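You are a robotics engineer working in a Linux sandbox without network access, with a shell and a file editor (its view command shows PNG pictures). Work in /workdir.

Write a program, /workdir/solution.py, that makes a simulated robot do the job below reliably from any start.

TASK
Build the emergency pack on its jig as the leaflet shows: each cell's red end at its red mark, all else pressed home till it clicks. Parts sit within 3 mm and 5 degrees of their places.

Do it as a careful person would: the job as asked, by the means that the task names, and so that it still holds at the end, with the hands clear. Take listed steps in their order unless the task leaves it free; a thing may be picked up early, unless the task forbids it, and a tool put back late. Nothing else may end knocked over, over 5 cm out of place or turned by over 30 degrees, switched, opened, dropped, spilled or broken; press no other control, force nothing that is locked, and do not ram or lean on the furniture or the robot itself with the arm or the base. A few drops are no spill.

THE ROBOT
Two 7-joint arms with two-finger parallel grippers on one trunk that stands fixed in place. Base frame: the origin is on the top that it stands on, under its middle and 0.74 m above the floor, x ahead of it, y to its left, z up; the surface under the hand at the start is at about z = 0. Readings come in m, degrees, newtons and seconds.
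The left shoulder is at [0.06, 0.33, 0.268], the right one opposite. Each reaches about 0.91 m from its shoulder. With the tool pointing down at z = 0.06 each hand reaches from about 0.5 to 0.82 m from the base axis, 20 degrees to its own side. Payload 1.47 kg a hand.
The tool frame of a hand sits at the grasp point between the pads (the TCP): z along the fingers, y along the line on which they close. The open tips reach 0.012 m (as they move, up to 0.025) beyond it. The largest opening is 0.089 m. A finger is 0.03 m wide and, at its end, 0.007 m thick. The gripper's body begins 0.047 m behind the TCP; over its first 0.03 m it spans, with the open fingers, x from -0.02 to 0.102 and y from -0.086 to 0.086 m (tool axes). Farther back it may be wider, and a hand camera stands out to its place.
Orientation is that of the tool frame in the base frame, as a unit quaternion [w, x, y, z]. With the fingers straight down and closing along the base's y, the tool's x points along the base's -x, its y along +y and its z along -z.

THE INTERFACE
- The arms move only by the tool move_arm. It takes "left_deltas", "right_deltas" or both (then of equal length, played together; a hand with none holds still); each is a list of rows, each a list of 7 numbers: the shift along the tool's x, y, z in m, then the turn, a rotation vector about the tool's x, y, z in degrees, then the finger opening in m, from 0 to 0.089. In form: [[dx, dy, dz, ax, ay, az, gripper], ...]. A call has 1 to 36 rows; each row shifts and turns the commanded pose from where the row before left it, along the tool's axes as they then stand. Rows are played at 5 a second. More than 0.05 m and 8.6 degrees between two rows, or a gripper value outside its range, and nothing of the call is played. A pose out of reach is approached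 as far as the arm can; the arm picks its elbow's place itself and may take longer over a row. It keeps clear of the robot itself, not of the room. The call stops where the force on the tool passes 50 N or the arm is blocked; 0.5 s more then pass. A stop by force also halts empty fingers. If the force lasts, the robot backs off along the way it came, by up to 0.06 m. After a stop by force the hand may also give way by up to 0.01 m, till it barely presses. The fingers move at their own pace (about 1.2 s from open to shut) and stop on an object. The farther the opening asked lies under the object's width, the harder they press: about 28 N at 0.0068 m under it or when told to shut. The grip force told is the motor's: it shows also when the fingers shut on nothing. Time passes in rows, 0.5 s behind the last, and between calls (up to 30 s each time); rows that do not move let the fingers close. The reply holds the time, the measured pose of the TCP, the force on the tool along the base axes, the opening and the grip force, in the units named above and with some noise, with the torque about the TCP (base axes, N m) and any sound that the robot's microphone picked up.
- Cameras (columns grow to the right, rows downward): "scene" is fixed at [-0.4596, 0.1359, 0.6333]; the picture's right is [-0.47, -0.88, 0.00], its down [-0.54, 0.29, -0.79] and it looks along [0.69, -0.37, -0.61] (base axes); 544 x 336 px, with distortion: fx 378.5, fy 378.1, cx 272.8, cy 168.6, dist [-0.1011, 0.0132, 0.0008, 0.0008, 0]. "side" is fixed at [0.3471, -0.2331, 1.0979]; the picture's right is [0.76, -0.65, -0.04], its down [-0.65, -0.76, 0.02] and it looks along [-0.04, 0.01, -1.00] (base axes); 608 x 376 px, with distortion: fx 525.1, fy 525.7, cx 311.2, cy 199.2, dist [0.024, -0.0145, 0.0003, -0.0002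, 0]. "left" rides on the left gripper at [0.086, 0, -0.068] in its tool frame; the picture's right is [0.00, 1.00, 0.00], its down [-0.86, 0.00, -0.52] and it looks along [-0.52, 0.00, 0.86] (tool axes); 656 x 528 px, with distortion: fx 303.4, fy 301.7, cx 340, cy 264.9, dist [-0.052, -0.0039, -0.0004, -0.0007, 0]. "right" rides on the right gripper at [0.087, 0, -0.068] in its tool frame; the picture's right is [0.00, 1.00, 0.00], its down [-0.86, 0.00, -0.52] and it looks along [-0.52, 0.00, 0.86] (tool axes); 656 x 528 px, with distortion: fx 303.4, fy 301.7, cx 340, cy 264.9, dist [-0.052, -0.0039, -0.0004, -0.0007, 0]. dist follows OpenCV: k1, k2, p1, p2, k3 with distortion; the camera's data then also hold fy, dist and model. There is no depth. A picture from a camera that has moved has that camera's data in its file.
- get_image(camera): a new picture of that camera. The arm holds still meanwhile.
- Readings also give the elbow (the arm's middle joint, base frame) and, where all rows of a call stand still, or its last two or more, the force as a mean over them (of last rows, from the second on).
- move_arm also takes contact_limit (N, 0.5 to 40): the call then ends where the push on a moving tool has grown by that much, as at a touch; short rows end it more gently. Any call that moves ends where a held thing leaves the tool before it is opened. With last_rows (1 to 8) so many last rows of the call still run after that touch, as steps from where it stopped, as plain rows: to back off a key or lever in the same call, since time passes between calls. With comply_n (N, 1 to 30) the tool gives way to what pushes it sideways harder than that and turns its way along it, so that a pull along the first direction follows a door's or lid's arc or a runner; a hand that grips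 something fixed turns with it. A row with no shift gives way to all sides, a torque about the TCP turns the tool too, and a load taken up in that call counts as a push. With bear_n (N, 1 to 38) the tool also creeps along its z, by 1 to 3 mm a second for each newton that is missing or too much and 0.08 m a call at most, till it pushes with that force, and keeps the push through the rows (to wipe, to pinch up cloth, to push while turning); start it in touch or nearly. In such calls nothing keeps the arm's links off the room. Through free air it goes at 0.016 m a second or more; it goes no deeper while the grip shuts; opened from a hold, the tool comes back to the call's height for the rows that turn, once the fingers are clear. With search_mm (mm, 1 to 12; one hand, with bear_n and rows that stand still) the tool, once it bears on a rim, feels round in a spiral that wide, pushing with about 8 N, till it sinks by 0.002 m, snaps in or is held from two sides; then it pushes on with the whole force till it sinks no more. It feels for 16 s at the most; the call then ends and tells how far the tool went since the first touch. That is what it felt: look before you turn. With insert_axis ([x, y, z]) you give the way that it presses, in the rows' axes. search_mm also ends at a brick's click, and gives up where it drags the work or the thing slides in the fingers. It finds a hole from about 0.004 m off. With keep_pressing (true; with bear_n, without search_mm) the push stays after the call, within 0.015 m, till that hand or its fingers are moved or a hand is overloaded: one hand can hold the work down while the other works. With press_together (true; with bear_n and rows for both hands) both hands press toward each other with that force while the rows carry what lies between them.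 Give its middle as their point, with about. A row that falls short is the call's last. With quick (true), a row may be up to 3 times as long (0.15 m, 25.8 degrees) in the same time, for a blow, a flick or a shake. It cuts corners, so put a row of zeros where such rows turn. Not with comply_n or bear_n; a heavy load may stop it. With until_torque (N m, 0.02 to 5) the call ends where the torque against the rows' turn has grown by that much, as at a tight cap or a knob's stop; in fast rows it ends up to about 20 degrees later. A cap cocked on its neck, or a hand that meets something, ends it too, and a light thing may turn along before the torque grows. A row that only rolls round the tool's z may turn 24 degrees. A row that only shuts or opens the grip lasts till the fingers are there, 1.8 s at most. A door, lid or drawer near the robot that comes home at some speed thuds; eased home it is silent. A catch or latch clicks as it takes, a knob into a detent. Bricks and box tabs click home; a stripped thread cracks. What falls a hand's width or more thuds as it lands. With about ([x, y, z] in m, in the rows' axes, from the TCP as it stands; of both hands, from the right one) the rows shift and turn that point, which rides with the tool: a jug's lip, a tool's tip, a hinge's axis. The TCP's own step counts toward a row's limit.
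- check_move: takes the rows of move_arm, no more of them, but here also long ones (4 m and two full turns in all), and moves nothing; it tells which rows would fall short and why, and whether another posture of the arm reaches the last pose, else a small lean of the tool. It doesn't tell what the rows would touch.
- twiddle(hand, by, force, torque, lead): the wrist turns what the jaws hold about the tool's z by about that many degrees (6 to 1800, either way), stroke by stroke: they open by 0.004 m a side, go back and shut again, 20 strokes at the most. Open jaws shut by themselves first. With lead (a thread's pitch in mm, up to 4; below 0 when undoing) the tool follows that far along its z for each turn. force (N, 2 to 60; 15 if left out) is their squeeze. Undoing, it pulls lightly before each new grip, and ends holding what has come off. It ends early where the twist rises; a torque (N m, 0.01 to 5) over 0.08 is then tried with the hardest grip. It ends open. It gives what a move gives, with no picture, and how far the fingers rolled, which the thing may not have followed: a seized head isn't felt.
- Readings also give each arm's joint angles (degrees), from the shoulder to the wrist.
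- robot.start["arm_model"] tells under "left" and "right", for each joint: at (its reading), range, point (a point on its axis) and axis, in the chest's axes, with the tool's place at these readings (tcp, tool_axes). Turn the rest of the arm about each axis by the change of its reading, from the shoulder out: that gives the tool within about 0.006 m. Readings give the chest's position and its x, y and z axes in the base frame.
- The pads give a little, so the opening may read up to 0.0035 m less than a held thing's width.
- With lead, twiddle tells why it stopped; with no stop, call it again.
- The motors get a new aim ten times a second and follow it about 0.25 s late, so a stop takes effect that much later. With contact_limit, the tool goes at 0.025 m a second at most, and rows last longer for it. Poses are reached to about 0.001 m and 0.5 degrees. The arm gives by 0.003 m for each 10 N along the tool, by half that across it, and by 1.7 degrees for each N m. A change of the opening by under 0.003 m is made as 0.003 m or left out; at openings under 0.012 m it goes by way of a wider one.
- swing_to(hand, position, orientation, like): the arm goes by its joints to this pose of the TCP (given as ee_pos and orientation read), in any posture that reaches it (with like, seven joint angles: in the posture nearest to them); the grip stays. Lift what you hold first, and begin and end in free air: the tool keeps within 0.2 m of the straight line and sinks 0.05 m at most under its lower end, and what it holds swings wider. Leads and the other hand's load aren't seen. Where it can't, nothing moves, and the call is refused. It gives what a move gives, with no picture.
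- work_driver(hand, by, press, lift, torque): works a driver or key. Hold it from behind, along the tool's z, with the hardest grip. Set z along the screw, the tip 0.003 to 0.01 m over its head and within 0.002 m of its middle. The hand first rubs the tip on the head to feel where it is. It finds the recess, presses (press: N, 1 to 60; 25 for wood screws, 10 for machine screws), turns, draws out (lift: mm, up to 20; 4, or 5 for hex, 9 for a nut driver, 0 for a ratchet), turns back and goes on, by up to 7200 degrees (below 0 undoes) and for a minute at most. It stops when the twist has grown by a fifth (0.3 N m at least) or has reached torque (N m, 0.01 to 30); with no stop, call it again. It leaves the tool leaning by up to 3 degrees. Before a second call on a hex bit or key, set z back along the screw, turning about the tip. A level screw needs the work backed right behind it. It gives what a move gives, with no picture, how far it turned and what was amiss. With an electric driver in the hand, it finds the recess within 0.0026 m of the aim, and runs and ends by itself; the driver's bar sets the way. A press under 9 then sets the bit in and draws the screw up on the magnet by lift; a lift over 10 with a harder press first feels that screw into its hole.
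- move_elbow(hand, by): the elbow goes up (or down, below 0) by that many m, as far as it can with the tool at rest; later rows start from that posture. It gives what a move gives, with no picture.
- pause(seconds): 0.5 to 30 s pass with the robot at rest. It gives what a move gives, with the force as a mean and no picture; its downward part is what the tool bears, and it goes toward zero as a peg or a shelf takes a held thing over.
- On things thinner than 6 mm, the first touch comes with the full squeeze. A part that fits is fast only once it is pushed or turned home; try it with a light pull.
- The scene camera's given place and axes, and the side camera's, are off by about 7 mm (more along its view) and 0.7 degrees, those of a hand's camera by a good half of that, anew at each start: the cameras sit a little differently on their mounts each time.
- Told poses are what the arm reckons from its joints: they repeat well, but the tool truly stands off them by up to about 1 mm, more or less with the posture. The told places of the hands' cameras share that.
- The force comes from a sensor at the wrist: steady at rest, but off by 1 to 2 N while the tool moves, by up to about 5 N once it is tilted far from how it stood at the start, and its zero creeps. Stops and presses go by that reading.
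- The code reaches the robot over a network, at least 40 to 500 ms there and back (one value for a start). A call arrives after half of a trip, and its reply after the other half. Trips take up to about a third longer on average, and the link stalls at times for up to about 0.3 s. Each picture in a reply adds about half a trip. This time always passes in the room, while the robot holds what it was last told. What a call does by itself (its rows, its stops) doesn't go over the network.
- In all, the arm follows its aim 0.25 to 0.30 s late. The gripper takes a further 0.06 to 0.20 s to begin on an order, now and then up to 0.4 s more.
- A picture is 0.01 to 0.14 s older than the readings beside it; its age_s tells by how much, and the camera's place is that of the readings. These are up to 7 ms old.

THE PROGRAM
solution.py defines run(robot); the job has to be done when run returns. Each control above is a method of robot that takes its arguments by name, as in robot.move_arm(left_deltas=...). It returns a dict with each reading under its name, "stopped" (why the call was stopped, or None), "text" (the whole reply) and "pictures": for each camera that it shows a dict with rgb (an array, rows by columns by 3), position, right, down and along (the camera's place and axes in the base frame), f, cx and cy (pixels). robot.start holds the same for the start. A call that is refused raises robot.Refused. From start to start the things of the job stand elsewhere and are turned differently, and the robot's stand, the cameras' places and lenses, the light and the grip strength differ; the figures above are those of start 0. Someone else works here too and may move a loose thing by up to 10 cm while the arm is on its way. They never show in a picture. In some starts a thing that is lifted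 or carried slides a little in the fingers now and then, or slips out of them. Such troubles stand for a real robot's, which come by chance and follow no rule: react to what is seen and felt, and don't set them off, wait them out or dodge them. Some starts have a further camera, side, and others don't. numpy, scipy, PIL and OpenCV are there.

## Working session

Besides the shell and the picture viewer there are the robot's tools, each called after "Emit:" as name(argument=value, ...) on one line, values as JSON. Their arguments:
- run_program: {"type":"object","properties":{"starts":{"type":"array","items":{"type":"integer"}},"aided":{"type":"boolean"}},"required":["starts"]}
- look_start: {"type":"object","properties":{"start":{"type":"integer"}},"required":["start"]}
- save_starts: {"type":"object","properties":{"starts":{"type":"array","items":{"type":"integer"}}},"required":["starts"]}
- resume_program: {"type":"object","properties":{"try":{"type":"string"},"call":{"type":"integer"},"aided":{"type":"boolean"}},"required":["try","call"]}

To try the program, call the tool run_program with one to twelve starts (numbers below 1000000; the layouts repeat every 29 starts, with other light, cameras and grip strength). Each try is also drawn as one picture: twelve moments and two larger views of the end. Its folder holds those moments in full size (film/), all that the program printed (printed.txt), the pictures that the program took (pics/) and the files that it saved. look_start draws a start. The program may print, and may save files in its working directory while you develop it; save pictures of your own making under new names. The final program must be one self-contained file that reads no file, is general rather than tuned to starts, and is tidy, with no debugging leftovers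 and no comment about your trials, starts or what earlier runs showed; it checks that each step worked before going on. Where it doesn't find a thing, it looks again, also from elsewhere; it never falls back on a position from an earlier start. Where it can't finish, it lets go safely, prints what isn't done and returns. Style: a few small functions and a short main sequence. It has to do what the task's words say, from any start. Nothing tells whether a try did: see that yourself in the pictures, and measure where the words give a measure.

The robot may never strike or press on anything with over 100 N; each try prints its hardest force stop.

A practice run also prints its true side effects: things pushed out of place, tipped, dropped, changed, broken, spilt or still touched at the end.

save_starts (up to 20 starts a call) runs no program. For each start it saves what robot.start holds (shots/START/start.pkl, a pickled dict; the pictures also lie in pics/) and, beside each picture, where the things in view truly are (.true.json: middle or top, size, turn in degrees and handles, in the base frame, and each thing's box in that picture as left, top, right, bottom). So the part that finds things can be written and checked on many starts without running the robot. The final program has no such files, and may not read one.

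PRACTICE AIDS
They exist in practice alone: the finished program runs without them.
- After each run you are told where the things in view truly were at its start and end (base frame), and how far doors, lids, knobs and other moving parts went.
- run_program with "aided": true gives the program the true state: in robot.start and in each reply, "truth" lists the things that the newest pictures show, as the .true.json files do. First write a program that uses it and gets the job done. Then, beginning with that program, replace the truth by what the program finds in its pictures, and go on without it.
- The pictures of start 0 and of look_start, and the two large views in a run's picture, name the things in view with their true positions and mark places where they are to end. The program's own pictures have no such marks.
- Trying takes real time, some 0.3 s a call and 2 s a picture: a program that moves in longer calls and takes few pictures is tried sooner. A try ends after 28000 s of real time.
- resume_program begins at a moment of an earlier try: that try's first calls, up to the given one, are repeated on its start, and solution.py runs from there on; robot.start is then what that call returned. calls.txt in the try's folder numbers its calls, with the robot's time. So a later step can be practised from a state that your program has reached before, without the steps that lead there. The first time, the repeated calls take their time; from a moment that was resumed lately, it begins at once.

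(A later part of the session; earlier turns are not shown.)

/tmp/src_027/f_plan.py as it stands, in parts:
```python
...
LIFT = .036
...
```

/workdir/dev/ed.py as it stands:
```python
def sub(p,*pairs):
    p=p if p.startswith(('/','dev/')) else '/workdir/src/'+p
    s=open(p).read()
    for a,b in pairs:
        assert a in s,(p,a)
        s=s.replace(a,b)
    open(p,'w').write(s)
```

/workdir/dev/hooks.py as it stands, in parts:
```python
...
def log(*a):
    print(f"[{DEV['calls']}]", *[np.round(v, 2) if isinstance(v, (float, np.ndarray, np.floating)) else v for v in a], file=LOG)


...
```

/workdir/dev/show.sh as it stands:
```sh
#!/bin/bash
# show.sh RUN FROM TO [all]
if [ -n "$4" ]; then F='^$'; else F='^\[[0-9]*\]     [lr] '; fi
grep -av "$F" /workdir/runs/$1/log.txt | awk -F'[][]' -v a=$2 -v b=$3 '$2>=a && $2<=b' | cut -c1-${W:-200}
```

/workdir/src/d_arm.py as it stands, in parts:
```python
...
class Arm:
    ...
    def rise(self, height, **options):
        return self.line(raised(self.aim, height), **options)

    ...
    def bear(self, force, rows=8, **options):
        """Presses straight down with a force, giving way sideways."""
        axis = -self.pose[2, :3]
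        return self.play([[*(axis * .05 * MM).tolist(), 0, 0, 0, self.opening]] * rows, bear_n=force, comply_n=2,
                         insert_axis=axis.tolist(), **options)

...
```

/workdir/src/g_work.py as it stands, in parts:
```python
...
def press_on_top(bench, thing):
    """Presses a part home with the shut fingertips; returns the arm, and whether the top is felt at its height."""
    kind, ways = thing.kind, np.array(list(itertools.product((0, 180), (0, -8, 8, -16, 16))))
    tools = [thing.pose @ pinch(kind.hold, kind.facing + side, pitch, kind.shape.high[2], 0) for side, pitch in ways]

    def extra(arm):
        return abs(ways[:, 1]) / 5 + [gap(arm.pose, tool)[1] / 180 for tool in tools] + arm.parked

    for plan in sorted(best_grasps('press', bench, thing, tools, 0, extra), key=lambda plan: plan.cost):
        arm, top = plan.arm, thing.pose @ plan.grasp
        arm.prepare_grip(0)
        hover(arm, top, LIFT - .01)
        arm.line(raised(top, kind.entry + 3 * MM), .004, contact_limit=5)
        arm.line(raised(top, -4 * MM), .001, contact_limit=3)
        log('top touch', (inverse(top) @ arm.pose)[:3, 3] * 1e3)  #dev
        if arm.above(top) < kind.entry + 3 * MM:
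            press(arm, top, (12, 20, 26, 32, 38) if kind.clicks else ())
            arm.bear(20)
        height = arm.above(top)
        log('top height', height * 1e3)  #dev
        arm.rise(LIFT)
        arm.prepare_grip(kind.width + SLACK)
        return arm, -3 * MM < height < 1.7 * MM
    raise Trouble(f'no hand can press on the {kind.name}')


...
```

```bash
cd /workdir && W=170 dev/show.sh 029_start11 166 491 | head -150; cat dev/hooks.py
```

```text
[166] STATE 3 relay t 0.0 cpu 0.59
[170] things cord(480,-54,1.02) butt(559,-87,1.00) lens(592,-314,0.97) oran(392,-12,0.96) cell(485,-363,0.84) lid(707,-327,0.53) cord(115,-227,0.98) cove(520,-529,0.94) c
[170] guess rela:1.53/1/0 rela:1.14/1/0 rela:1.13/0/175 rela:1.03/0/176
[170] plan relay seat left 1.17 at [ 136.99 -155.17    8.38] pitch -0.0 
[177] over relay [0.72 1.31] 0.82 [0.98]
[178] truth blue relay [-0.18  1.86  0.62] yaw -5.0 -4.31 tilt 0
[184] hold [-0.06 -0.5  -0.06] [-0.    0.   -0.07] 0.71
[184] parent [ 0.36 -0.24 -0.36  0.07  0.15 -0.01 -0.2  -1.12 -0.03  0.    0.   -0.15] 0.77
[186] aim [-0.49 -0.65 -9.51] [ 0.26 -0.08 -0.  ]
[187] touch [-0.36 -0.51 -6.9 ]
[188] press 10 [-0.17 -1.21 -5.71] [ 0.11  0.23 -0.  ]
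[189] press 17 [-0.53 -1.03 -5.11] [ 0.58  0.32 -0.  ]
[190] press 17 [-0.53 -1.03 -5.01] [ 0.58  0.32 -0.  ]
[191] press 24 [-0.48 -0.82 -3.61] [ 0.95  0.61 -0.  ]
[192] press 30 [-0.18 -0.96 -0.81] [0.95 0.61 0.1 ]
[193] home [-0.21 -0.53 -0.8 ] [ 0.89  0.46 -0.  ]
[198] sits [ 0.38 -0.48 -0.06  0.03  0.15  0.03] [-0.11 -0.    0.44  0.13 -0.08 -0.05] 0.92 [0.14]
[198] truth blue relay [0.38 0.08 1.02] yaw -41.0 -40.92 tilt 0
[202] top touch [-0.83 -0.95 -2.28]
[203] top height 1.78
[206] sits [ 0.69 -1.28 -0.21  0.24  0.14  0.07] [-0.02 -0.08 -0.16  0.05  0.53  0.09] 0.8 [0.14]
[206] truth blue relay [ 0.38 -0.92  0.02] yaw -41.0 -40.92 tilt 1
[206] STATE 4 green terminal t 421.3 cpu 2.26
[210] things lens(589,-310,1.01)
[210] guess lens:1.87/1/0 lens:1.67/0/-70 lens:1.63/0/110 lens:1.56/0/20
[212] things gree(219,-235,0.96) cord(114,-228,0.91)
[212] guess gree:1.86/0/126 gree:1.81/0/-54 gree:1.57/0/-51 gree:1.57/0/129
[217] guess gree:1.85/0/127 gree:1.28/0/-53 gree:1.25/0/129 gree:1.22/0/-143
[217] plan green terminal tip left 0.8 at [ 219.23 -234.36    6.5 ] pitch -15.0 [ 250.91 -244.86    1.11]
[222] over green terminal [0.06 0.47] 0.87 [0.89]
[223] truth green lamp terminal [-0.25  0.37  0.5 ] yaw 126.0 126.44 tilt 90
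[239] things gree(250,-242,0.88)
[239] guess gree:1.87/1/0 gree:1.48/0/-160 gree:1.19/0/121 gree:1.18/0/-59
[239] plan green terminal seat left 0.2 at [ 250.47 -242.15    8.02] pitch -0.0 
[244] over green terminal [0.72 1.17] 0.93 [0.85]
[245] truth green lamp terminal [ 0.26  1.13 -0.03] yaw 109.0 -71.14 tilt 0
[251] hold [0.1  0.16 0.08] [-0. -0. -0.] 0.54
[251] parent [ 1.39 -0.05  0.1   0.02 -0.2  -0.06  0.57  0.19  0.02  0.    0.    0.43] 0.81
[253] aim [-0.49 -0.3  -8.5 ] [ 0.27 -0.23 -0.07]
[254] touch [-0.29 -0.22 -5.4 ]
[255] press 10 [-0.21 -0.43 -3.5 ] [-0.09 -0.27 -0.07]
[256] press 17 [-0.29 -0.38 -0.3 ] [-0.35 -0.27 -0.07]
[257] home [-0.36 -0.46 -0.3 ] [-0.5  -0.21 -0.07]
[262] sits [ 0.62 -0.68 -0.39  0.02 -0.36 -0.22] [-0.21  0.08  0.26  2.02 -0.35  0.25] 0.81 [0.11]
[262] truth green lamp terminal [-0.44  0.24  0.37] yaw -40.0 139.08 tilt 0
[262] STATE 5 orange terminal t 529.3 cpu 7.09
[267] things oran(393,-12,0.88)
[267] guess oran:1.59/0/45 oran:1.43/0/-134 oran:0.84/0/-134 oran:0.83/1/0
[267] plan orange terminal move left 0.5 at [391.87 -10.64   6.5 ] pitch -0.0 [ 293.58 -214.03    6.5 ]
[272] over orange terminal [0.78 0.29] 1.0 [0.98]
[273] truth orange mains terminal [-0.24  1.11  0.5 ] yaw 46.0 45.62 tilt 90
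[286] things oran(299,-209,0.96)
[286] guess oran:2.16/0/54 oran:1.04/0/158 oran:0.96/0/143 oran:0.94/0/-126
[286] plan orange terminal tip left 0.44 at [ 298.78 -207.03    6.5 ] pitch -15.0 [ 310.95 -297.47    1.11]
[291] over orange terminal [1.26 0.23] 0.94 [0.72]
[292] truth orange mains terminal [-0.77  0.24  0.5 ] yaw 54.0 54.03 tilt 90
[295] REFUSED it found no way there; nothing moved [ 61.6  29.3  -0.5 107.6  22.3  38.9  98.1] [ 86.88  31.46  -7.35 120.46  38.23 -37.99 -15.75]
[308] things oran(314,-293,0.83)
[308] guess oran:1.85/1/0 oran:1.15/0/124 oran:1.14/0/-147 oran:1.14/0/128
[308] plan orange terminal seat left 0.0 at [ 310.47 -295.93    8.02] pitch -0.0 
[313] over orange terminal [0.4  0.01] 0.97 [0.82]
[314] truth orange mains terminal [-0.1   1.09 -0.03] yaw 127.0 -53.54 tilt 0
[319] hold [ 0.13 -0.05  0.36] [-0. -0. -0.] 0.79
[319] parent [ 0.73 -0.4  -0.45  0.07  0.14  0.02  0.18 -0.98 -0.03  0.    0.   -0.16] 0.81
[321] aim [-0.55  0.29 -8.91] [0.01 0.14 0.02]
[322] touch [-0.01 -0.17 -5.91]
[323] press 10 [-0.27 -0.33 -4.41] [0.27 0.13 0.02]
[324] press 17 [-0.04 -0.25 -0.31] [0.58 0.27 0.02]
[325] home [-0.04 -0.25 -0.21] [0.63 0.17 0.02]
[330] sits [ 0.04 -0.72 -0.41  0.22  0.03 -0.  ] [-0.03 -0.02 -0.07 -1.05  0.81  0.3 ] 0.93 [0.12]
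[330] truth orange mains terminal [-0.11  0.31  0.37] yaw 139.0 -40.92 tilt 0
[330] STATE 6 cord grip t 650.8 cpu 13.11
[334] things cord(478,-53,0.97)
[334] guess cord:1.60/0/-143 cord:1.39/0/-53 cord:1.37/0/127 cord:1.32/0/37
[334] plan cord grip tip left 1.32 at [478.35 -53.96   6.  ] pitch -15.0 [ 228.26 -225.11    1.01]
[338] over cord grip [0.63 0.1 ] 0.74 [0.86]
[339] truth cord grip [ 0.06  1.45 -0.  ] yaw -143.0 -142.87 tilt 90
[354] things cord(227,-225,0.95)
[354] guess cord:1.57/1/0 cord:1.39/0/19 cord:1.16/1/0 cord:1.16/0/-56
[354] plan cord grip seat left 0.42 at [ 229.   -223.29    8.5 ] pitch -0.0 
[359] over cord grip [1.13 0.18] 0.68 [0.85]
[360] truth cord grip [0.13 0.28 0.5 ] yaw 107.0 -71.96 tilt 0
[366] hold [0.08 0.38 0.36] [-0.   -0.    0.09] 0.86
[366] parent [ 1.03 -0.13  0.15  0.01 -0.23 -0.06  0.6  -0.41  0.05  0.    0.   -0.23] 0.88
[368] aim [-0.11 -0.22 -9.27] [-0.1  -0.12  0.02]
[369] touch [-0.05 -0.02 -3.17]
[370] hold [-0.   -0.13  0.22] [-0.   -0.   -0.02] 0.63
[370] engaged [-0.09 -0.09  3.26]
[376] top touch [-0.28  0.3  -3.03]
[377] press 12 [-0.53  0.77 -2.73] [-0.46 -0.09  0.05]
[378] press 20 [-0.09  0.66 -1.53] [-0.26  0.01  0.05]
[379] top height 1.53
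[381] STATE 7 cord grip t 741.9 cpu 17.55
[385] things cord(116,-228,0.98)
[385] guess cord:1.81/0/-48 cord:1.48/0/132 cord:1.28/0/41 cord:1.23/0/-139
[385] plan cord grip move left 0.41 at [ 114.75 -227.67    6.  ] pitch -30.0 [ 235.81 -190.83    6.  ]
[391] over cord grip [0.41 0.59] 0.64 [0.88]
[392] truth cord grip [-1.06  0.55 -0.  ] yaw -49.0 -49.0 tilt 90
[396] REFUSED it found no way there; nothing moved [ 74.1   8.6  -4.3 121.7  41.5  46.1  82.4] [ 72.57  20.32   1.46 125.08 -61.23  24.88 -79.67]
[406] things cell(469,-347,0.56) cord(241,-183,0.97)
[406] guess cord:1.83/0/62 cord:1.60/0/-118 cord:1.35/0/149 cord:1.21/0/-122
[406] plan cord grip tip left 0.52 at [ 240.59 -182.99    6.  ] pitch -15.0 [ 276.19 -306.93    1.01]
[412] over cord grip [0.93 0.58] 0.61 [0.87]
[413] truth cord grip [-0.4 -0.3 -0. ] yaw 62.0 62.3 tilt 90
[417] REFUSED it found no way there; nothing moved [ 66.2   5.6  -3.6 121.2  17.8  45.7 113.4] [ 85.5   49.88  -3.91 115.94  29.77 -49.93  -4.71]
[428] things cord(275,-306,0.93)
[428] guess cord:1.53/1/0 cord:1.45/0/34 cord:1.14/0/124 cord:1.10/0/-146
[431] guess cord:1.78/1/0 cord:1.51/0/35 cord:1.25/0/-145 cord:1.08/-1/34
[431] plan cord grip seat left 0.0 at [ 275.81 -305.32    8.5 ] pitch -0.0 
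[436] over cord grip [1.43 0.29] 0.56 [0.84]
[437] truth cord grip [-1.12  0.74  0.5 ] yaw 124.0 -55.91 tilt 0
[442] hold [-0.02 -0.26  0.03] [-0.   -0.   -0.01] 0.89
[442] parent [ 1.04 -0.19  0.46 -0.1  -0.14 -0.17 -0.06 -0.41  0.02  0.    0.   -0.21] 0.89
[444] aim [-0.53  0.11 -9.1 ] [-0.24 -0.1   0.23]
[445] touch [-0.5  -0.05 -5.8 ]
[446] press 9 [ 0.19 -0.38 -0.71] [0.33 0.03 0.12]
[450] hold [ 0.43 -0.08 -1.96] [-0.   -0.   -0.01] 0.75
[450] engaged [-0.38  1.51  4.76]
[456] top touch [-0.23  0.21 -3.03]
[457] press 12 [-0.18  0.57 -2.63] [-0.32 -0.4   0.16]
[458] press 20 [ 0.29 -0.11 -1.33] [-0.79 -0.49  0.16]
[459] top height 1.23
[461] STATE 8 cell t 882.1 cpu 24.46
[465] things cell(521,-394,0.76)
[465] plan cell seat right 0.0 at [ 520.66 -394.31   14.95] pitch -0.0 
[468] over cell [0.39 0.45] 0.79 [0.97]
[469] truth yellow cell [1.23 0.69 0.05] yaw -41.0 -40.77 tilt 9
[474] hold [-0.41  1.03 -0.2 ] [ 0.   0.  -0.1] 0.65
[474] parent [-0.47 -0.41 -0.56 -0.01 -0.1  -0.06 -0.29 -0.23  0.    0.    0.    0.06] 0.83
[476] aim [  0.14   0.27 -16.05] [ 0.02 -0.1  -0.25]
[477] touch [ 0.15 -0.57 -2.25]
[478] home [ 0.13 -1.49 -0.45] [ 0.03  0.26 -0.25]
[480] hold [-0.04  0.02 -0.08] [-0.   -0.   -0.14] 0.61
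[480] engaged [-0.97 -1.61  0.53]
[484] sits [-1.15 -0.19 -0.28  0.14 -0.21  0.04] [-1.19 -1.12  0.21  0.45 -0.41 -0.28] 0.87 [0.19]
[484] truth yellow cell [-1.15 -0.79 -0.2 ] yaw -41.0 -40.92 tilt 10
[488] top touch [-0.09 -0.36 -0.68]
[489] top height 0.38
[491] STATE 9 cell t 934.5 cpu 26.16
[491] END t 934.5 cpu 26.16


# ---------------------------------------------------------------- dev hooks
import pickle, time, base64, zlib, traceback
np.set_printoptions(suppress=True, linewidth=200)
DEV = dict(calls=0, pics=[], states={}, truth=None, t=0., resume=None, stop=99)
ALL = {k.name: k for k in (*KINDS, JIG, LEAFLET)}


LOG = open('log.txt', 'w', buffering=1)


def log(*a):
    print(f"[{DEV['calls']}]", *[np.round(v, 2) if isinstance(v, (float, np.ndarray, np.floating)) else v for v in a], file=LOG)


def pack(t):
    return t and (t.kind.name, t.pose.copy(), t.distance, t.score, t.sure, t.stray)


def unpack(p):
    if p is None:
        return None
    t = Thing(ALL[p[0]], *p[1:4]); t.sure = p[4]; t.stray = len(p) > 5 and p[5]
    return t


def dump(bench, grids=True):
    return dict(jig=pack(bench.jig), leaflet=pack(bench.leaflet), loose=[pack(t) for t in bench.loose], seated=[pack(t) for t in bench.seated],
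                seen=bench.seen.copy() if grids else None, bare=bench.bare.copy() if grids else None, failures=bench.failures, clicked=bench.clicked,
                arms=[dict({k: getattr(a, k) for k in ('opening', 'held', 'rest', 'correction', 'mount', 'q', 'pose', 'aim', 'width', 'chain_data', 'holding')}, trail=a.trail[-12:], refused=list(a.refused), load=pack(a.load)) for a in bench.arms])


def restore(robot, s):
    bench = object.__new__(globals().get('_Bench', Bench))
    bench.robot, bench.arms = robot, []
    for name, d in zip(('left', 'right'), s['arms']):
        a = Arm.__new__(Arm); a.__dict__.update(d); a.robot, a.name, a.bench, a.load = robot, name, bench, unpack(d['load'])
        a.aim = d.get('aim', a.pose); a.trail = list(d.get('trail', [])); a.refused = list(d.get('refused', [])); a.holding = d.get('holding', a.width); a.squeeze = 28; a.chain = Chain(*a.chain_data); bench.arms.append(a)
    bench.stand = stand_blocks([arm.chain.foot for arm in bench.arms])
    bench.grid = np.stack(np.meshgrid(*[np.arange(SQUARE / 2 - half, half, SQUARE) for half in BENCH], [0]), -1)[:, :, 0]
    bench.jig, bench.leaflet, bench.failures, bench.seen, bench.bare = unpack(s['jig']), unpack(s['leaflet']), s['failures'], s['seen'], s['bare']
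    bench.doubts, bench.clicked = [], s.get('clicked', False)
    bench.loose, bench.seated = [unpack(p) for p in s['loose']], [unpack(p) for p in s['seated']]
    return bench


def log_picture(arm, picture):
    DEV['pics'].append(dict(dump(arm.bench, False), call=DEV['calls'], arm=arm.name))


def log_swing(arm, q, reply):
    if reply['stopped'] or abs(arm.q - q).max() > .3:
        log('SWING', arm.name, np.degrees(arm.q - q), reply["stopped"])


def notes(reply):
    skip = ('time_s', 'left_', 'right_', 'chest', 'truth', 'left joints', 'right joints', 'stops so far')
    return ' | '.join(l for l in reply['text'].split('\n') if l.strip() and not l.startswith(skip)).replace('the force on the tool changed by as much as was asked; the commanded pose now lies on the row\'s line, as far along as the tool got', 'touch')[:420]


def log_move(arm, rows, options, reply):
    extra = notes(reply)
    log('   ', arm.name[0], len(rows), np.sum(rows, 0)[:3] * 1e3, {k: v for k, v in options.items() if k not in ('insert_axis', 'comply_n')} or '', 'z', arm.pose[2, 3] * 1e3, 'e', ((inverse(arm.aim) @ arm.pose)[:3, 3] * 1e3).round(1),
        'F', arm.force, 'w', arm.width * 1e3, reply[arm.name + '_grasp_force'], extra)


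def log_things(bench):
    log('things', ' '.join(f"{t.kind.name[:4]}({t.middle[0]*1e3:.0f},{t.middle[1]*1e3:.0f},{t.score:.2f})" for t in bench.loose if not getattr(t, 'told', 0)))
    for t in bench.loose:
        t.told = 1


def log_guesses(guesses):
    log('guess', ' '.join(f"{t.kind.name[:4]}:{t.score:.2f}/{t.pose[2,2]:.0f}/{heading(t.pose[:,2]):.0f}" for t in guesses[:4]))


def log_truth(bench, thing):
    truth = DEV['truth']
    truth = truth.get('things') if isinstance(truth, dict) else truth
    if truth:
        t = min(truth, key=lambda t: np.linalg.norm(np.subtract(t['centre'], thing.middle)))
        log('truth', t['name'], (np.subtract(t['centre'], thing.middle)) * 1e3, 'yaw', t['yaw'], heading(thing.pose[:, 0]), 'tilt', t.get('tilt'))


def log_located(thing, seat):
    log('located', *([thing.kind.name, thing.middle * 1e3, 'from seat', (inverse(seat) @ thing.pose)[:3, 3] * 1e3, rotation_vector(inverse(seat) @ thing.pose), thing.score, thing.sure] if thing else [None]))
    if thing:
        log_truth(None, thing)


def log_plan(bench, thing, plan):
    log('plan', thing.kind.name, plan.purpose, plan.arm.name, plan.cost, 'at', thing.middle * 1e3, 'pitch', np.degrees(np.arcsin((plan.pose @ plan.grasp)[2, 0])), '' if plan.goal is None else plan.goal[:3, 3] * 1e3)


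def log_failure(bench, trouble):
    DEV['fails'] = DEV.get('fails', 0) + 1
    DEV['states'][DEV['calls']] = dump(bench)
    log('FAILURE', DEV['fails'], trouble)
    if DEV['fails'] >= DEV.get('maxfail', 99):
        raise SystemExit


def log_state(bench):
    DEV['states'][DEV['calls']] = dump(bench)
    log('STATE', len(bench.seated), STEPS[len(bench.seated)][0].name, 't', DEV['t'], 'cpu', time.process_time())
    if len(bench.seated) >= DEV['stop']:
        raise SystemExit


class Counted:
    def __init__(self, robot):
        self.robot = robot

    def __getattr__(self, name):
        f = getattr(self.robot, name)
        if name in ('start', 'Refused'):
            return f

        def call(**k):
            reply = f(**k)
            DEV['calls'] += 1
            DEV['t'] = reply.get('time_s', DEV['t'])
            DEV['truth'] = reply.get('truth') or DEV['truth']
            return reply
        return call


_run, _prepare, _arm_init = run, prepare, Arm.__init__


def _init(self, robot, name, bench):
    self.chain_data = robot.start['arm_model'][name], np.array(robot.start['chest position'])
    _arm_init(self, robot, name, bench)


Arm.__init__ = _init


_Bench = Bench


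def prepare(bench):
    if not DEV['resume']:
        _prepare(bench)


def Bench(robot):
    if DEV['resume']:
        DEV['calls'], s = pickle.loads(zlib.decompress(base64.b64decode(DEV['resume'])))
        DEV['start'] = s
        return restore(robot, s)
    return _Bench(robot)


def run(robot):
    try:
        _run(Counted(robot))
    except SystemExit:
        pass
    except Exception:
        print(traceback.format_exc()); log(traceback.format_exc())
    log('END t', DEV['t'], 'cpu', time.process_time()); print('calls', DEV['calls'], 't', DEV['t'], 'cpu', round(time.process_time()))
    pickle.dump(DEV, open('dev.pkl', 'wb'))


_sits_well = sits_well


def sits_well(bench, picture, thing, parent):
    ok = _sits_well(bench, picture, thing, parent)
    log_truth(bench, thing)
    if thing.kind.name in DEV.get('top', []):
        DEV['top'].remove(thing.kind.name)
        return False
    return ok


_line_up = line_up


def line_up(bench, arm, step):
    n = len(bench.seated)
    mode = DEV.get('drop', '').ljust(15, '-')[n]
    if mode != '-' and n not in DEV.setdefault('dropped', []):
        DEV['dropped'].append(n)
        rng = np.random.default_rng(n + int(abs(bench.jig.pose[0, 3]) * 1e4))
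        tool = bench.seat(step) @ inverse(arm.held)
        top = max(t.corners[:, 2].max() for t in (bench.jig, *bench.seated))
        height = top + .012 - bench.seat(step)[2, 3]
        hover(arm, tool, height)
        if mode == 'a':
            arm.line(raised(tool, rng.uniform(step.kind.entry + .002, height)), .004)
        else:
            d = bench.jig.pose[:3, :3] @ (rng.uniform(-.04, .04), rng.uniform(-.035, .035), 0)
            arm.line(spun(raised(tool, height + rng.uniform(0, .012)), tool[:3, 3], d[0], d[1], rng.uniform(-25, 25)))
        load, arm.load = arm.load, None
        arm.grip(min(OPEN, arm.width + .02))
        log('DROP', mode, step.kind.name)
        load.pose, load.stray = arm.pose @ arm.held, True
        load.pose[2, 3] = .01
        bench.loose.append(load)
        raise Trouble('dropped for practice')
    return _line_up(bench, arm, step)
```

```bash
cd /workdir && W=190 dev/show.sh 029_start11 186 206 all; echo; W=190 dev/show.sh 029_start11 366 381 all; echo;  W=190 dev/show.sh 029_start11 444 461 all
```

```text
[186]     l 5 [ 0.02 -0.11 19.8 ] {'contact_limit': 5} z 57.7 e [-0.5 -0.7 -0.1] F [-0.2  0.4  0.1] w 16.8 28.2 
[186] aim [-0.49 -0.65 -9.51] [ 0.26 -0.08 -0.  ]
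[187]     l 12 [ 0.01 -0.06 11.4 ] {'contact_limit': 3} z 55.1 e [-0.4 -0.5 -8.9] F [0.  0.1 0.6] w 16.8 28.3 stopped in row 6 (left hand): touch
[187] touch [-0.36 -0.51 -6.9 ]
[188]     l 8 [ 0.  -0.   0.4] {'bear_n': 10} z 53.9 e [ 0.2 -0.7  0.8] F [-1.2  2.7 10.6] w 16.8 27.8 
[188] press 10 [-0.17 -1.21 -5.71] [ 0.11  0.23 -0.  ]
[189]     l 8 [-0.  -0.   0.4] {'bear_n': 17} z 53.3 e [-0.4  0.2  0.2] F [-1.2  2.2 18.2] w 16.8 28.5 
[189] press 17 [-0.53 -1.03 -5.11] [ 0.58  0.32 -0.  ]
[190]     l 8 [-0.   0.   0.4] {'bear_n': 17} z 53.2 e [ 0.  -0.  -0.3] F [-1.   2.3 18.2] w 16.8 28.2 
[190] press 17 [-0.53 -1.03 -5.01] [ 0.58  0.32 -0.  ]
[191]     l 8 [-0.   0.   0.4] {'bear_n': 24} z 51.8 e [0.1 0.2 1. ] F [-0.7  2.2 24.4] w 16.8 28.1 
[191] press 24 [-0.48 -0.82 -3.61] [ 0.95  0.61 -0.  ]
[192]     l 8 [-0.   0.   0.4] {'bear_n': 30} z 49.0 e [ 0.3 -0.1  2.4] F [-1.4  0.7 28.3] w 16.8 27.8 heard: snap
[192] press 30 [-0.18 -0.96 -0.81] [0.95 0.61 0.1 ]
[193]     l 8 [-0.   0.   0.4] {'bear_n': 18} z 49.0 e [-0.   0.4 -0.4] F [ 0.1 -1.6 17.8] w 16.8 28.1 
[193] home [-0.21 -0.53 -0.8 ] [ 0.89  0.46 -0.  ]
[194]     l 8 [-0.   0.   0.4] {'bear_n': 2} z 48.7 e [-0.4  0.7 -0.1] F [ 1.6 -1.6  1.7] w 16.8 27.7 
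[195]     l 1 [0. 0. 0.]  z 47.7 e [-0.2  1.6  1. ] F [-0.8  0.7  2.6] w 26.7 0.0 
[196]     l 1 [ 0.58 -2.37 -2.3 ]  z 49.0 e [-0.1 -0.1  1. ] F [-0.1  0.3  0.1] w 26.7 0.3 
[197]     l 3 [  0.24  -0.36 -36.  ]  z 85.4 e [-0.7 -0.2  0.6] F [ 0.   0.5 -0.2] w 26.7 0.0 
[198] sits [ 0.38 -0.48 -0.06  0.03  0.15  0.03] [-0.11 -0.    0.44  0.13 -0.08 -0.05] 0.92 [0.14]
[198] truth blue relay [0.38 0.08 1.02] yaw -41.0 -40.92 tilt 0
[199]     l 1 [0. 0. 0.]  z 85.1 e [-0.7 -0.2  0.9] F [-0.1  0.2 -0.1] w 0.0 22.1 
[201]     l 5 [ 0.  -0.  16.6] {'contact_limit': 5} z 67.3 e [-0.9 -0.5 -0.1] F [0.2 0.1 0.1] w 0.0 22.5 
[202]     l 14 [ 0.   0.  13.4] {'contact_limit': 3} z 60.1 e [-0.8 -1.  -6.3] F [-0.1  0.5  0. ] w 0.0 22.6 stopped in row 11 (left hand): touch
[202] top touch [-0.83 -0.95 -2.28]
[203]     l 8 [-0.  -0.   0.4] {'bear_n': 20} z 59.6 e [ 0.1 -1.9  0.1] F [-1.   2.8 20.3] w 0.0 22.1 
[203] top height 1.78
[204]     l 3 [  0.41  -0.21 -36.  ]  z 83.8 e [-0.7  4.8 11.8] F [-0.1  0.3 -0.2] w 0.0 22.4 
[205]     l 1 [0. 0. 0.]  z 83.7 e [-0.9  4.8 11.9] F [-0.1  0.2 -0.1] w 28.7 0.1 
[206] sits [ 0.69 -1.28 -0.21  0.24  0.14  0.07] [-0.02 -0.08 -0.16  0.05  0.53  0.09] 0.8 [0.14]
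[206] truth blue relay [ 0.38 -0.92  0.02] yaw -41.0 -40.92 tilt 1
[206] STATE 4 green terminal t 421.3 cpu 2.26

[366] hold [0.08 0.38 0.36] [-0.   -0.    0.09] 0.86
[366] parent [ 1.03 -0.13  0.15  0.01 -0.23 -0.06  0.6  -0.41  0.05  0.    0.   -0.23] 0.88
[367]     l 1 [-0.07  0.98 -0.13]  z 80.9 e [-0.7  0.   0.4] F [ 0.4  0.  -0.2] w 11.9 27.4 
[368]     l 6 [-0.01 -0.05 23.4 ] {'contact_limit': 5} z 57.8 e [-0.1 -0.2  0.1] F [0.6 0.2 0.1] w 11.9 27.8 
[368] aim [-0.11 -0.22 -9.27] [-0.1  -0.12  0.02]
[369]     l 7 [-0.   -0.01  6.2 ] {'contact_limit': 3} z 51.7 e [-0.1 -0.   0. ] F [0.1 0.3 0.1] w 11.9 27.5 
[369] touch [-0.05 -0.02 -3.17]
[370] hold [-0.   -0.13  0.22] [-0.   -0.   -0.02] 0.63
[370] engaged [-0.09 -0.09  3.26]
[371]     l 1 [0. 0. 0.]  z 51.5 e [-0.2 -0.8  0.2] F [-1.9  1.4  0.2] w 22.1 0.0 
[372]     l 3 [ -0.06   0.13 -36.  ]  z 87.8 e [ 0.2  0.7 -0.3] F [0.4 0.2 0. ] w 22.1 0.0 
[373]     l 1 [0. 0. 0.]  z 87.6 e [ 0.1  0.7 -0.1] F [ 0.5  0.2 -0.1] w 0.0 22.3 
[375]     l 5 [ 0.   0.  16.6] {'contact_limit': 5} z 63.6 e [ 0.1 -0.2  0.3] F [0.2 0.  0.3] w 0.0 22.2 
[376]     l 14 [ 0.   0.  13.4] {'contact_limit': 3} z 57.5 e [-0.3  0.3 -7. ] F [0.3 0.2 0.7] w 0.0 21.8 stopped in row 9 (left hand): touch
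[376] top touch [-0.28  0.3  -3.03]
[377]     l 8 [0.  0.  0.4] {'bear_n': 12} z 57.2 e [-0.2  0.5 -0.1] F [-0.3  1.7 11.4] w 0.0 22.1 
[377] press 12 [-0.53  0.77 -2.73] [-0.46 -0.09  0.05]
[378]     l 8 [ 0.  -0.   0.4] {'bear_n': 20} z 56.0 e [ 0.4 -0.1  0.8] F [-1.7  1.8 20.2] w 0.0 22.4 heard: snap
[378] press 20 [-0.09  0.66 -1.53] [-0.26  0.01  0.05]
[379]     l 8 [-0.  -0.   0.4] {'bear_n': 20} z 56.0 e [ 0.  -0.1 -0.4] F [-0.6  0.8 18.9] w 0.0 22.3 
[379] top height 1.53
[380]     l 3 [  0.01   0.32 -36.  ]  z 81.1 e [ 1.9 -5.3 10.9] F [0.4 0.1 0. ] w 0.0 22.4 
[381]     l 1 [0. 0. 0.]  z 80.8 e [ 1.8 -5.2 11.2] F [0.7 0.3 0. ] w 24.1 0.1 
[381] STATE 7 cord grip t 741.9 cpu 17.55

[444]     l 6 [ 0.14 -0.08 23.4 ] {'contact_limit': 5} z 58.1 e [-0.5  0.1  0.3] F [0.5 0.4 0.3] w 11.9 27.8 
[444] aim [-0.53  0.11 -9.1 ] [-0.24 -0.1   0.23]
[445]     l 7 [ 0.04 -0.02  6.2 ] {'contact_limit': 3} z 54.8 e [-0.5 -0.1 -2.6] F [0.5 0.8 0.4] w 11.9 27.6 stopped in row 7 (left hand): touch
[445] touch [-0.5  -0.05 -5.8 ]
[446]     l 8 [ 0.  -0.   0.4] {'bear_n': 9} z 49.7 e [ 0.7 -0.4  4.7] F [-0.7  3.  10.9] w 11.9 28.6 
[446] press 9 [ 0.19 -0.38 -0.71] [0.33 0.03 0.12]
[447]     l 1 [-0.01 -0.01 -2.5 ]  z 49.8 e [-0.1 -0.1  2.4] F [0.9 0.6 4.4] w 11.9 27.8 
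[448]     l 1 [-0.01 -0.01 -2.4 ]  z 49.9 e [ 0.1 -0.6  4.7] F [ 1.8 -0.9  0.4] w 11.9 27.9 
[449]     l 1 [-0.01 -0.01 -2.3 ]  z 51.5 e [ 0.2 -0.7  5.4] F [ 1.3  0.  -0.2] w 11.9 28.0 
[450] hold [ 0.43 -0.08 -1.96] [-0.   -0.   -0.01] 0.75
[450] engaged [-0.38  1.51  4.76]
[451]     l 1 [0. 0. 0.]  z 51.5 e [ 0.1 -1.3  5.4] F [-1.1  1.9  0.6] w 21.5 0.1 
[452]     l 3 [ -0.1   -0.12 -36.  ]  z 88.2 e [ 0.1  0.1 -0.7] F [0.7 0.3 0.1] w 22.1 0.1 
[453]     l 1 [0. 0. 0.]  z 87.9 e [ 0.1  0.  -0.4] F [0.6 0.4 0. ] w 0.0 22.0 
[455]     l 5 [ 0.  -0.  16.6] {'contact_limit': 5} z 64.2 e [-0.3 -0.2 -0.3] F [0.5 0.4 0.1] w 0.0 22.6 
[456]     l 14 [ 0.   0.  13.4] {'contact_limit': 3} z 57.5 e [-0.2  0.2 -7. ] F [0.5 0.4 0.4] w 0.0 21.6 stopped in row 8 (left hand): touch
[456] top touch [-0.23  0.21 -3.03]
[457]     l 8 [0.  0.  0.4] {'bear_n': 12} z 57.1 e [ 0.   0.4 -0. ] F [-0.4  2.9 13.1] w 0.0 21.7 
[457] press 12 [-0.18  0.57 -2.63] [-0.32 -0.4   0.16]
[458]     l 8 [ 0.  -0.   0.4] {'bear_n': 20} z 55.8 e [ 0.5 -0.7  0.9] F [ 0.7  1.8 19. ] w 0.0 22.3 heard: snap
[458] press 20 [ 0.29 -0.11 -1.33] [-0.79 -0.49  0.16]
[459]     l 8 [ 0.   -0.01  0.4 ] {'bear_n': 20} z 55.7 e [ 0.1  0.1 -0.3] F [-1.   1.7 21.2] w 0.0 22.2 
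[459] top height 1.23
[460]     l 3 [ -0.37   0.46 -36.  ]  z 80.5 e [ 1.1 -5.  11.1] F [0.6 0.4 0.2] w 0.0 22.1 
[461]     l 1 [0. 0. 0.]  z 80.3 e [ 1.1 -4.8 11.3] F [0.7 0.4 0.1] w 24.1 0.1 
[461] STATE 8 cell t 882.1 cpu 24.46
```

```bash
cd /workdir && ./r <<'E'
from ed import sub
sub('g_work.py',("""        log('top height', height * 1e3)  #dev
        arm.rise(LIFT)
""","""        log('top height', height * 1e3)  #dev
        arm.bear(2)
        arm.rise(LIFT)
"""))
E
python3 dev/build.py maxfail=14; df -h /workdir | tail -1; du -sh runs; rm -rf runs/020* runs/021* runs/022* runs/023*; du -sh runs
```

```text
2132 lines
/dev/vda        252G  2.9G   79G   4% /
1.2G	runs
1.2G	runs
```

Emit:
run_program(starts=[3,7,13,16,17,18], aided=true)

```text
start 3: the program ran to its end; ended at 1358 s after 690 calls; force stops 0; side effects: none; picture: runs/030_start3/film.png
truly, at the start (base frame, m): white pack case middle [0.177, 0.117, 0.008], turned 69.0 degrees; charger board middle [0.416, 0.45, 0.01], turned 7.0 degrees; yellow cell middle [0.238, -0.056, 0.015], turned -86.0 degrees; yellow cell middle [0.241, -0.104, 0.015], turned -86.0 degrees; yellow cell middle [0.244, -0.152, 0.015], turned -86.0 degrees; blue relay middle [0.404, 0.118, 0.009], turned 93.0 degrees; red fuse middle [0.369, 0.564, 0.006], turned 70.0 degrees; orange mains terminal middle [0.293, 0.372, 0.007], turned -55.0 degrees; green lamp terminal middle [0.055, 0.22, 0.007], turned 22.0 degrees; cord grip middle [0.178, 0.359, 0.006], turned -149.0 degrees; cord grip middle [0.398, 0.252, 0.006], turned -166.0 degrees; long pack lid middle [0.485, -0.169, 0.015], turned 13.0 degrees; grey terminal cover middle [0.113, -0.159, 0.015], turned 179.0 degrees; red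 test button middle [0.361, -0.033, 0.007], turned -64.0 degrees; green charge lens middle [0.46, 0.212, 0.007], turned -24.0 degrees; emergency pack leaflet middle [0.624, 0.2, 0.133], turned -85.0 degrees
truly, at the end (base frame, m): white pack case middle [0.332, 0.162, 0.018], turned -86.0 degrees; charger board middle [0.329, 0.204, 0.026], turned -86.0 degrees; yellow cell middle [0.34, 0.061, 0.025], turned -86.0 degrees; yellow cell middle [0.337, 0.095, 0.025], turned 94.0 degrees; yellow cell middle [0.334, 0.128, 0.025], turned -86.0 degrees; blue relay middle [0.339, 0.21, 0.027], turned 94.0 degrees; red fuse middle [0.316, 0.208, 0.026], turned 95.0 degrees; orange mains terminal middle [0.337, 0.247, 0.026], turned -85.0 degrees; green lamp terminal middle [0.315, 0.245, 0.026], turned 94.0 degrees; cord grip middle [0.336, 0.274, 0.023], turned 94.0 degrees; cord grip middle [0.313, 0.272, 0.023], turned 94.0 degrees; long pack lid middle [0.334, 0.13, 0.029], turned -86.0 degrees; grey terminal cover middle [0.326, 0.26, 0.029], turned -86.0 degrees; red test button middle [0.33, 0.2, 0.047], turned 10.0 degrees; green charge lens middle [0.332, 0.165, 0.047], turned 25.0 degrees
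The pack is built.
calls 690 t 1357.5 cpu 78

start 7: the program ran to its end; ended at 1356 s after 850 calls; force stops 0; side effects: none; picture: runs/030_start7/film.png
truly, at the start (base frame, m): white pack case middle [0.133, -0.086, 0.008], turned 94.0 degrees; charger board middle [0.39, 0.16, 0.01], turned -14.0 degrees; yellow cell middle [0.224, -0.269, 0.015], turned -97.0 degrees; yellow cell middle [0.218, -0.317, 0.015], turned -97.0 degrees; yellow cell middle [0.213, -0.365, 0.015], turned -97.0 degrees; blue relay middle [0.099, 0.166, 0.009], turned 50.0 degrees; red fuse middle [0.476, 0.151, 0.006], turned -171.0 degrees; orange mains terminal middle [0.486, -0.081, 0.007], turned -155.0 degrees; green lamp terminal middle [0.491, 0.205, 0.007], turned 84.0 degrees; cord grip middle [0.363, 0.248, 0.006], turned 75.0 degrees; cord grip middle [0.249, 0.162, 0.006], turned 92.0 degrees; long pack lid middle [0.329, -0.381, 0.015], turned -78.0 degrees; grey terminal cover middle [0.471, -0.293, 0.015], turned -106.0 degrees; red test button middle [0.18, -0.455, 0.007], turned 163.0 degrees; green charge lens middle [0.289, -0.529, 0.007], turned 12.0 degrees; emergency pack leaflet middle [0.653, 0.012, 0.133], turned -102.0 degrees
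truly, at the end (base frame, m): white pack case middle [0.358, -0.074, 0.018], turned -97.0 degrees; charger board middle [0.362, -0.033, 0.026], turned -97.0 degrees; yellow cell middle [0.347, -0.175, 0.026], turned -98.0 degrees; yellow cell middle [0.35, -0.141, 0.026], turned 84.0 degrees; yellow cell middle [0.354, -0.108, 0.026], turned -96.0 degrees; red fuse middle [0.35, -0.026, 0.026], turned 82.0 degrees; orange mains terminal middle [0.378, 0.008, 0.026], turned -97.0 degrees; green lamp terminal middle [0.356, 0.011, 0.026], turned 84.0 degrees; cord grip middle [0.383, 0.035, 0.023], turned -96.0 degrees; cord grip middle [0.359, 0.038, 0.023], turned 83.0 degrees; long pack lid middle [0.354, -0.106, 0.029], turned -97.0 degrees; grey terminal cover middle [0.369, 0.023, 0.029], turned -96.0 degrees; red test button middle [0.362, -0.036, 0.047], turned -71.0 degrees; green charge lens middle [0.358, -0.071, 0.047], turned -112.0 degrees
Trying again: the board slipped out of the fingers.
Trying again: the orange terminal is not home.
Trying again: the orange terminal slipped out of the fingers.
Trying again: the orange terminal slipped out of the fingers.
Trying again: the orange terminal slipped out of the fingers.
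The pack is built.
calls 846 t 1356.3 cpu 77

start 13: the program ran to its end; ended at 1348 s after 834 calls; force stops 0; side effects: none; picture: runs/030_start13/film.png
truly, at the start (base frame, m): white pack case middle [0.176, 0.064, 0.008], turned 81.0 degrees; charger board middle [0.394, 0.021, 0.01], turned 117.0 degrees; yellow cell middle [0.177, -0.215, 0.015], turned -88.0 degrees; yellow cell middle [0.179, -0.263, 0.015], turned -88.0 degrees; yellow cell middle [0.18, -0.311, 0.015], turned -88.0 degrees; blue relay middle [0.158, -0.144, 0.009], turned -167.0 degrees; red fuse middle [0.331, 0.272, 0.006], turned 129.0 degrees; orange mains terminal middle [0.271, 0.265, 0.007], turned -43.0 degrees; green lamp terminal middle [0.075, 0.216, 0.007], turned -77.0 degrees; cord grip middle [0.085, 0.053, 0.006], turned 142.0 degrees; cord grip middle [0.216, 0.257, 0.006], turned 53.0 degrees; long pack lid middle [0.402, -0.239, 0.015], turned -154.0 degrees; grey terminal cover middle [0.079, -0.175, 0.015], turned 150.0 degrees; red test button middle [0.228, -0.242, 0.007], turned 87.0 degrees; green charge lens middle [0.366, -0.406, 0.007], turned 109.0 degrees; emergency pack leaflet middle [0.567, 0.103, 0.133], turned -90.0 degrees
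truly, at the end (base frame, m): white pack case middle [0.28, -0.001, 0.018], turned -88.0 degrees; charger board middle [0.279, 0.041, 0.026], turned -88.0 degrees; yellow cell middle [0.284, -0.103, 0.026], turned -88.0 degrees; yellow cell middle [0.283, -0.069, 0.026], turned 92.0 degrees; yellow cell middle [0.282, -0.036, 0.025], turned -88.0 degrees; blue relay middle [0.289, 0.047, 0.027], turned 92.0 degrees; red fuse middle [0.266, 0.046, 0.026], turned 92.0 degrees; orange mains terminal middle [0.289, 0.084, 0.026], turned 92.0 degrees; green lamp terminal middle [0.266, 0.083, 0.026], turned 92.0 degrees; cord grip middle [0.289, 0.11, 0.023], turned -87.0 degrees; cord grip middle [0.265, 0.109, 0.023], turned -88.0 degrees; long pack lid middle [0.281, -0.033, 0.029], turned -88.0 degrees; grey terminal cover middle [0.277, 0.097, 0.029], turned -88.0 degrees; red test button middle [0.279, 0.037, 0.047], turned 24.0 degrees; green charge lens middle [0.28, 0.002, 0.047], turned -177.0 degrees
Trying again: the orange terminal is no longer where it was seen.
The pack is built.
calls 830 t 1347.5 cpu 96

start 16: the program ran to its end; ended at 1171 s after 655 calls; force stops 1, the hardest at 50 N; side effects: none; picture: runs/030_start16/film.png
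truly, at the start (base frame, m): white pack case middle [0.125, 0.076, 0.008], turned -83.0 degrees; charger board middle [0.366, 0.278, 0.01], turned 69.0 degrees; yellow cell middle [0.254, -0.232, 0.015], turned -87.0 degrees; yellow cell middle [0.256, -0.28, 0.015], turned -87.0 degrees; yellow cell middle [0.258, -0.328, 0.015], turned -87.0 degrees; blue relay middle [0.233, 0.224, 0.009], turned 18.0 degrees; red fuse middle [0.235, 0.316, 0.006], turned 41.0 degrees; orange mains terminal middle [0.228, 0.174, 0.007], turned -127.0 degrees; green lamp terminal middle [0.212, 0.001, 0.007], turned 57.0 degrees; cord grip middle [0.435, 0.032, 0.006], turned 169.0 degrees; cord grip middle [0.192, 0.12, 0.006], turned 40.0 degrees; long pack lid middle [0.488, -0.343, 0.015], turned -146.0 degrees; grey terminal cover middle [0.205, -0.132, 0.015], turned -103.0 degrees; red test button middle [0.499, -0.219, 0.007], turned -103.0 degrees; green charge lens middle [0.171, -0.335, 0.007], turned 10.0 degrees; emergency pack leaflet middle [0.63, 0.033, 0.133], turned -86.0 degrees
truly, at the end (base frame, m): white pack case middle [0.353, -0.016, 0.018], turned -87.0 degrees; charger board middle [0.351, 0.026, 0.026], turned -87.0 degrees; yellow cell middle [0.358, -0.118, 0.026], turned -87.0 degrees; yellow cell middle [0.356, -0.084, 0.026], turned 93.0 degrees; yellow cell middle [0.356, -0.051, 0.025], turned -87.0 degrees; blue relay middle [0.361, 0.031, 0.027], turned 93.0 degrees; red fuse middle [0.338, 0.03, 0.026], turned -86.0 degrees; orange mains terminal middle [0.36, 0.068, 0.026], turned -87.0 degrees; green lamp terminal middle [0.337, 0.067, 0.026], turned -87.0 degrees; cord grip middle [0.36, 0.095, 0.023], turned -87.0 degrees; cord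 grip middle [0.336, 0.094, 0.023], turned -87.0 degrees; long pack lid middle [0.355, -0.048, 0.029], turned -87.0 degrees; grey terminal cover middle [0.348, 0.081, 0.029], turned -87.0 degrees; red test button middle [0.351, 0.022, 0.048], turned -49.0 degrees; green charge lens middle [0.353, -0.013, 0.048], turned 54.0 degrees
Trying again: the cord grip is not in the fingers as it should be.
Trying again: the cover is no longer where it was seen.
The pack is built.
calls 654 t 1171.1 cpu 47

start 17: the program ran to its end; ended at 1357 s after 850 calls; force stops 0; side effects: none; picture: runs/030_start17/film.png
truly, at the start (base frame, m): white pack case middle [0.181, -0.131, 0.008], turned 112.0 degrees; charger board middle [0.264, 0.121, 0.01], turned -180.0 degrees; yellow cell middle [0.261, -0.345, 0.015], turned -89.0 degrees; yellow cell middle [0.262, -0.393, 0.015], turned -89.0 degrees; yellow cell middle [0.262, -0.441, 0.015], turned -89.0 degrees; blue relay middle [0.108, 0.113, 0.009], turned -158.0 degrees; red fuse middle [0.488, 0.067, 0.006], turned -141.0 degrees; orange mains terminal middle [0.168, 0.054, 0.007], turned -69.0 degrees; green lamp terminal middle [0.203, 0.173, 0.007], turned -81.0 degrees; cord grip middle [0.398, 0.094, 0.006], turned -134.0 degrees; cord grip middle [0.461, -0.004, 0.006], turned 52.0 degrees; long pack lid middle [0.548, -0.475, 0.015], turned 117.0 degrees; grey terminal cover middle [0.177, -0.44, 0.015], turned 129.0 degrees; red test button middle [0.476, -0.2, 0.007], turned 146.0 degrees; green charge lens middle [0.335, -0.437, 0.007], turned -3.0 degrees; emergency pack leaflet middle [0.639, -0.114, 0.133], turned -92.0 degrees
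truly, at the end (base frame, m): white pack case middle [0.367, -0.134, 0.018], turned -89.0 degrees; charger board middle [0.365, -0.092, 0.026], turned -89.0 degrees; yellow cell middle [0.367, -0.202, 0.026], turned 91.0 degrees; yellow cell middle [0.367, -0.168, 0.026], turned -89.0 degrees; yellow cell middle [0.367, -0.235, 0.025], turned -89.0 degrees; blue relay middle [0.376, -0.086, 0.027], turned -89.0 degrees; red fuse middle [0.352, -0.087, 0.026], turned 91.0 degrees; orange mains terminal middle [0.376, -0.049, 0.026], turned -89.0 degrees; green lamp terminal middle [0.354, -0.05, 0.026], turned 90.0 degrees; cord grip middle [0.376, -0.023, 0.023], turned 91.0 degrees; cord grip middle [0.353, -0.023, 0.023], turned -88.0 degrees; long pack lid middle [0.367, -0.166, 0.029], turned -89.0 degrees; grey terminal cover middle [0.365, -0.036, 0.029], turned -89.0 degrees; red test button middle [0.366, -0.096, 0.047], turned -81.0 degrees; green charge lens middle [0.366, -0.131, 0.047], turned -131.0 degrees
Trying again: the relay is no longer where it was seen.
Trying again: the cord grip did not go into its seat.
Trying again: the cord grip is not in the fingers as it should be.
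Trying again: the lens slipped out of the fingers.
The pack is built.
calls 846 t 1357.2 cpu 60

start 18: the program ran to its end; ended at 1342 s after 783 calls; force stops 0; side effects: none; picture: runs/030_start18/film.png
truly, at the start (base frame, m): white pack case middle [0.142, -0.131, 0.008], turned 64.0 degrees; charger board middle [0.33, 0.162, 0.01], turned -160.0 degrees; yellow cell middle [0.249, -0.372, 0.015], turned -91.0 degrees; yellow cell middle [0.248, -0.42, 0.015], turned -91.0 degrees; yellow cell middle [0.248, -0.468, 0.015], turned -91.0 degrees; blue relay middle [0.466, 0.002, 0.009], turned -83.0 degrees; red fuse middle [0.545, 0.08, 0.006], turned -86.0 degrees; orange mains terminal middle [0.109, 0.094, 0.007], turned -148.0 degrees; green lamp terminal middle [0.478, -0.089, 0.007], turned -54.0 degrees; cord grip middle [0.056, 0.132, 0.006], turned -22.0 degrees; cord grip middle [0.308, 0.079, 0.006], turned 45.0 degrees; long pack lid middle [0.364, -0.503, 0.015], turned 68.0 degrees; grey terminal cover middle [0.145, -0.437, 0.015], turned 47.0 degrees; red test button middle [0.521, -0.197, 0.007], turned 161.0 degrees; green charge lens middle [0.517, -0.09, 0.007], turned -6.0 degrees; emergency pack leaflet middle [0.653, -0.206, 0.133], turned -94.0 degrees
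truly, at the end (base frame, m): white pack case middle [0.362, -0.164, 0.018], turned -91.0 degrees; charger board middle [0.363, -0.122, 0.026], turned -91.0 degrees; yellow cell middle [0.361, -0.198, 0.025], turned -91.0 degrees; yellow cell middle [0.359, -0.266, 0.026], turned 89.0 degrees; yellow cell middle [0.359, -0.232, 0.026], turned 89.0 degrees; blue relay middle [0.373, -0.117, 0.027], turned 90.0 degrees; red fuse middle [0.35, -0.116, 0.026], turned 89.0 degrees; orange mains terminal middle [0.374, -0.08, 0.026], turned -91.0 degrees; green lamp terminal middle [0.352, -0.079, 0.026], turned -91.0 degrees; cord grip middle [0.352, -0.053, 0.023], turned 89.0 degrees; cord grip middle [0.376, -0.053, 0.023], turned 89.0 degrees; long pack lid middle [0.361, -0.196, 0.029], turned -91.0 degrees; grey terminal cover middle [0.145, -0.437, 0.015], turned 47.0 degrees; red test button middle [0.521, -0.197, 0.007], turned 161.0 degrees; green charge lens middle [0.517, -0.09, 0.007], turned -6.0 degrees
Trying again: the orange terminal slipped out of the fingers.
Trying again: the cell slipped out of the fingers.
Trying again: the cover is no longer where it was seen.
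Trying again: the cover is no longer where it was seen.
Trying again: the cover is no longer where it was seen.
Trying again: the cover is no longer where it was seen.
Trying again: the cover is no longer where it was seen.
Trying again: the cover is no longer where it was seen.
Trying again: the cover is no longer where it was seen.
Trying again: the cover is no longer where it was seen.
Trying again: the cover is no longer where it was seen.
Trying again: the cover is no longer where it was seen.
Trying again: the cover is no longer where it was seen.
Trying again: the cover is no longer where it was seen.
calls 780 t 1341.0 cpu 75
```

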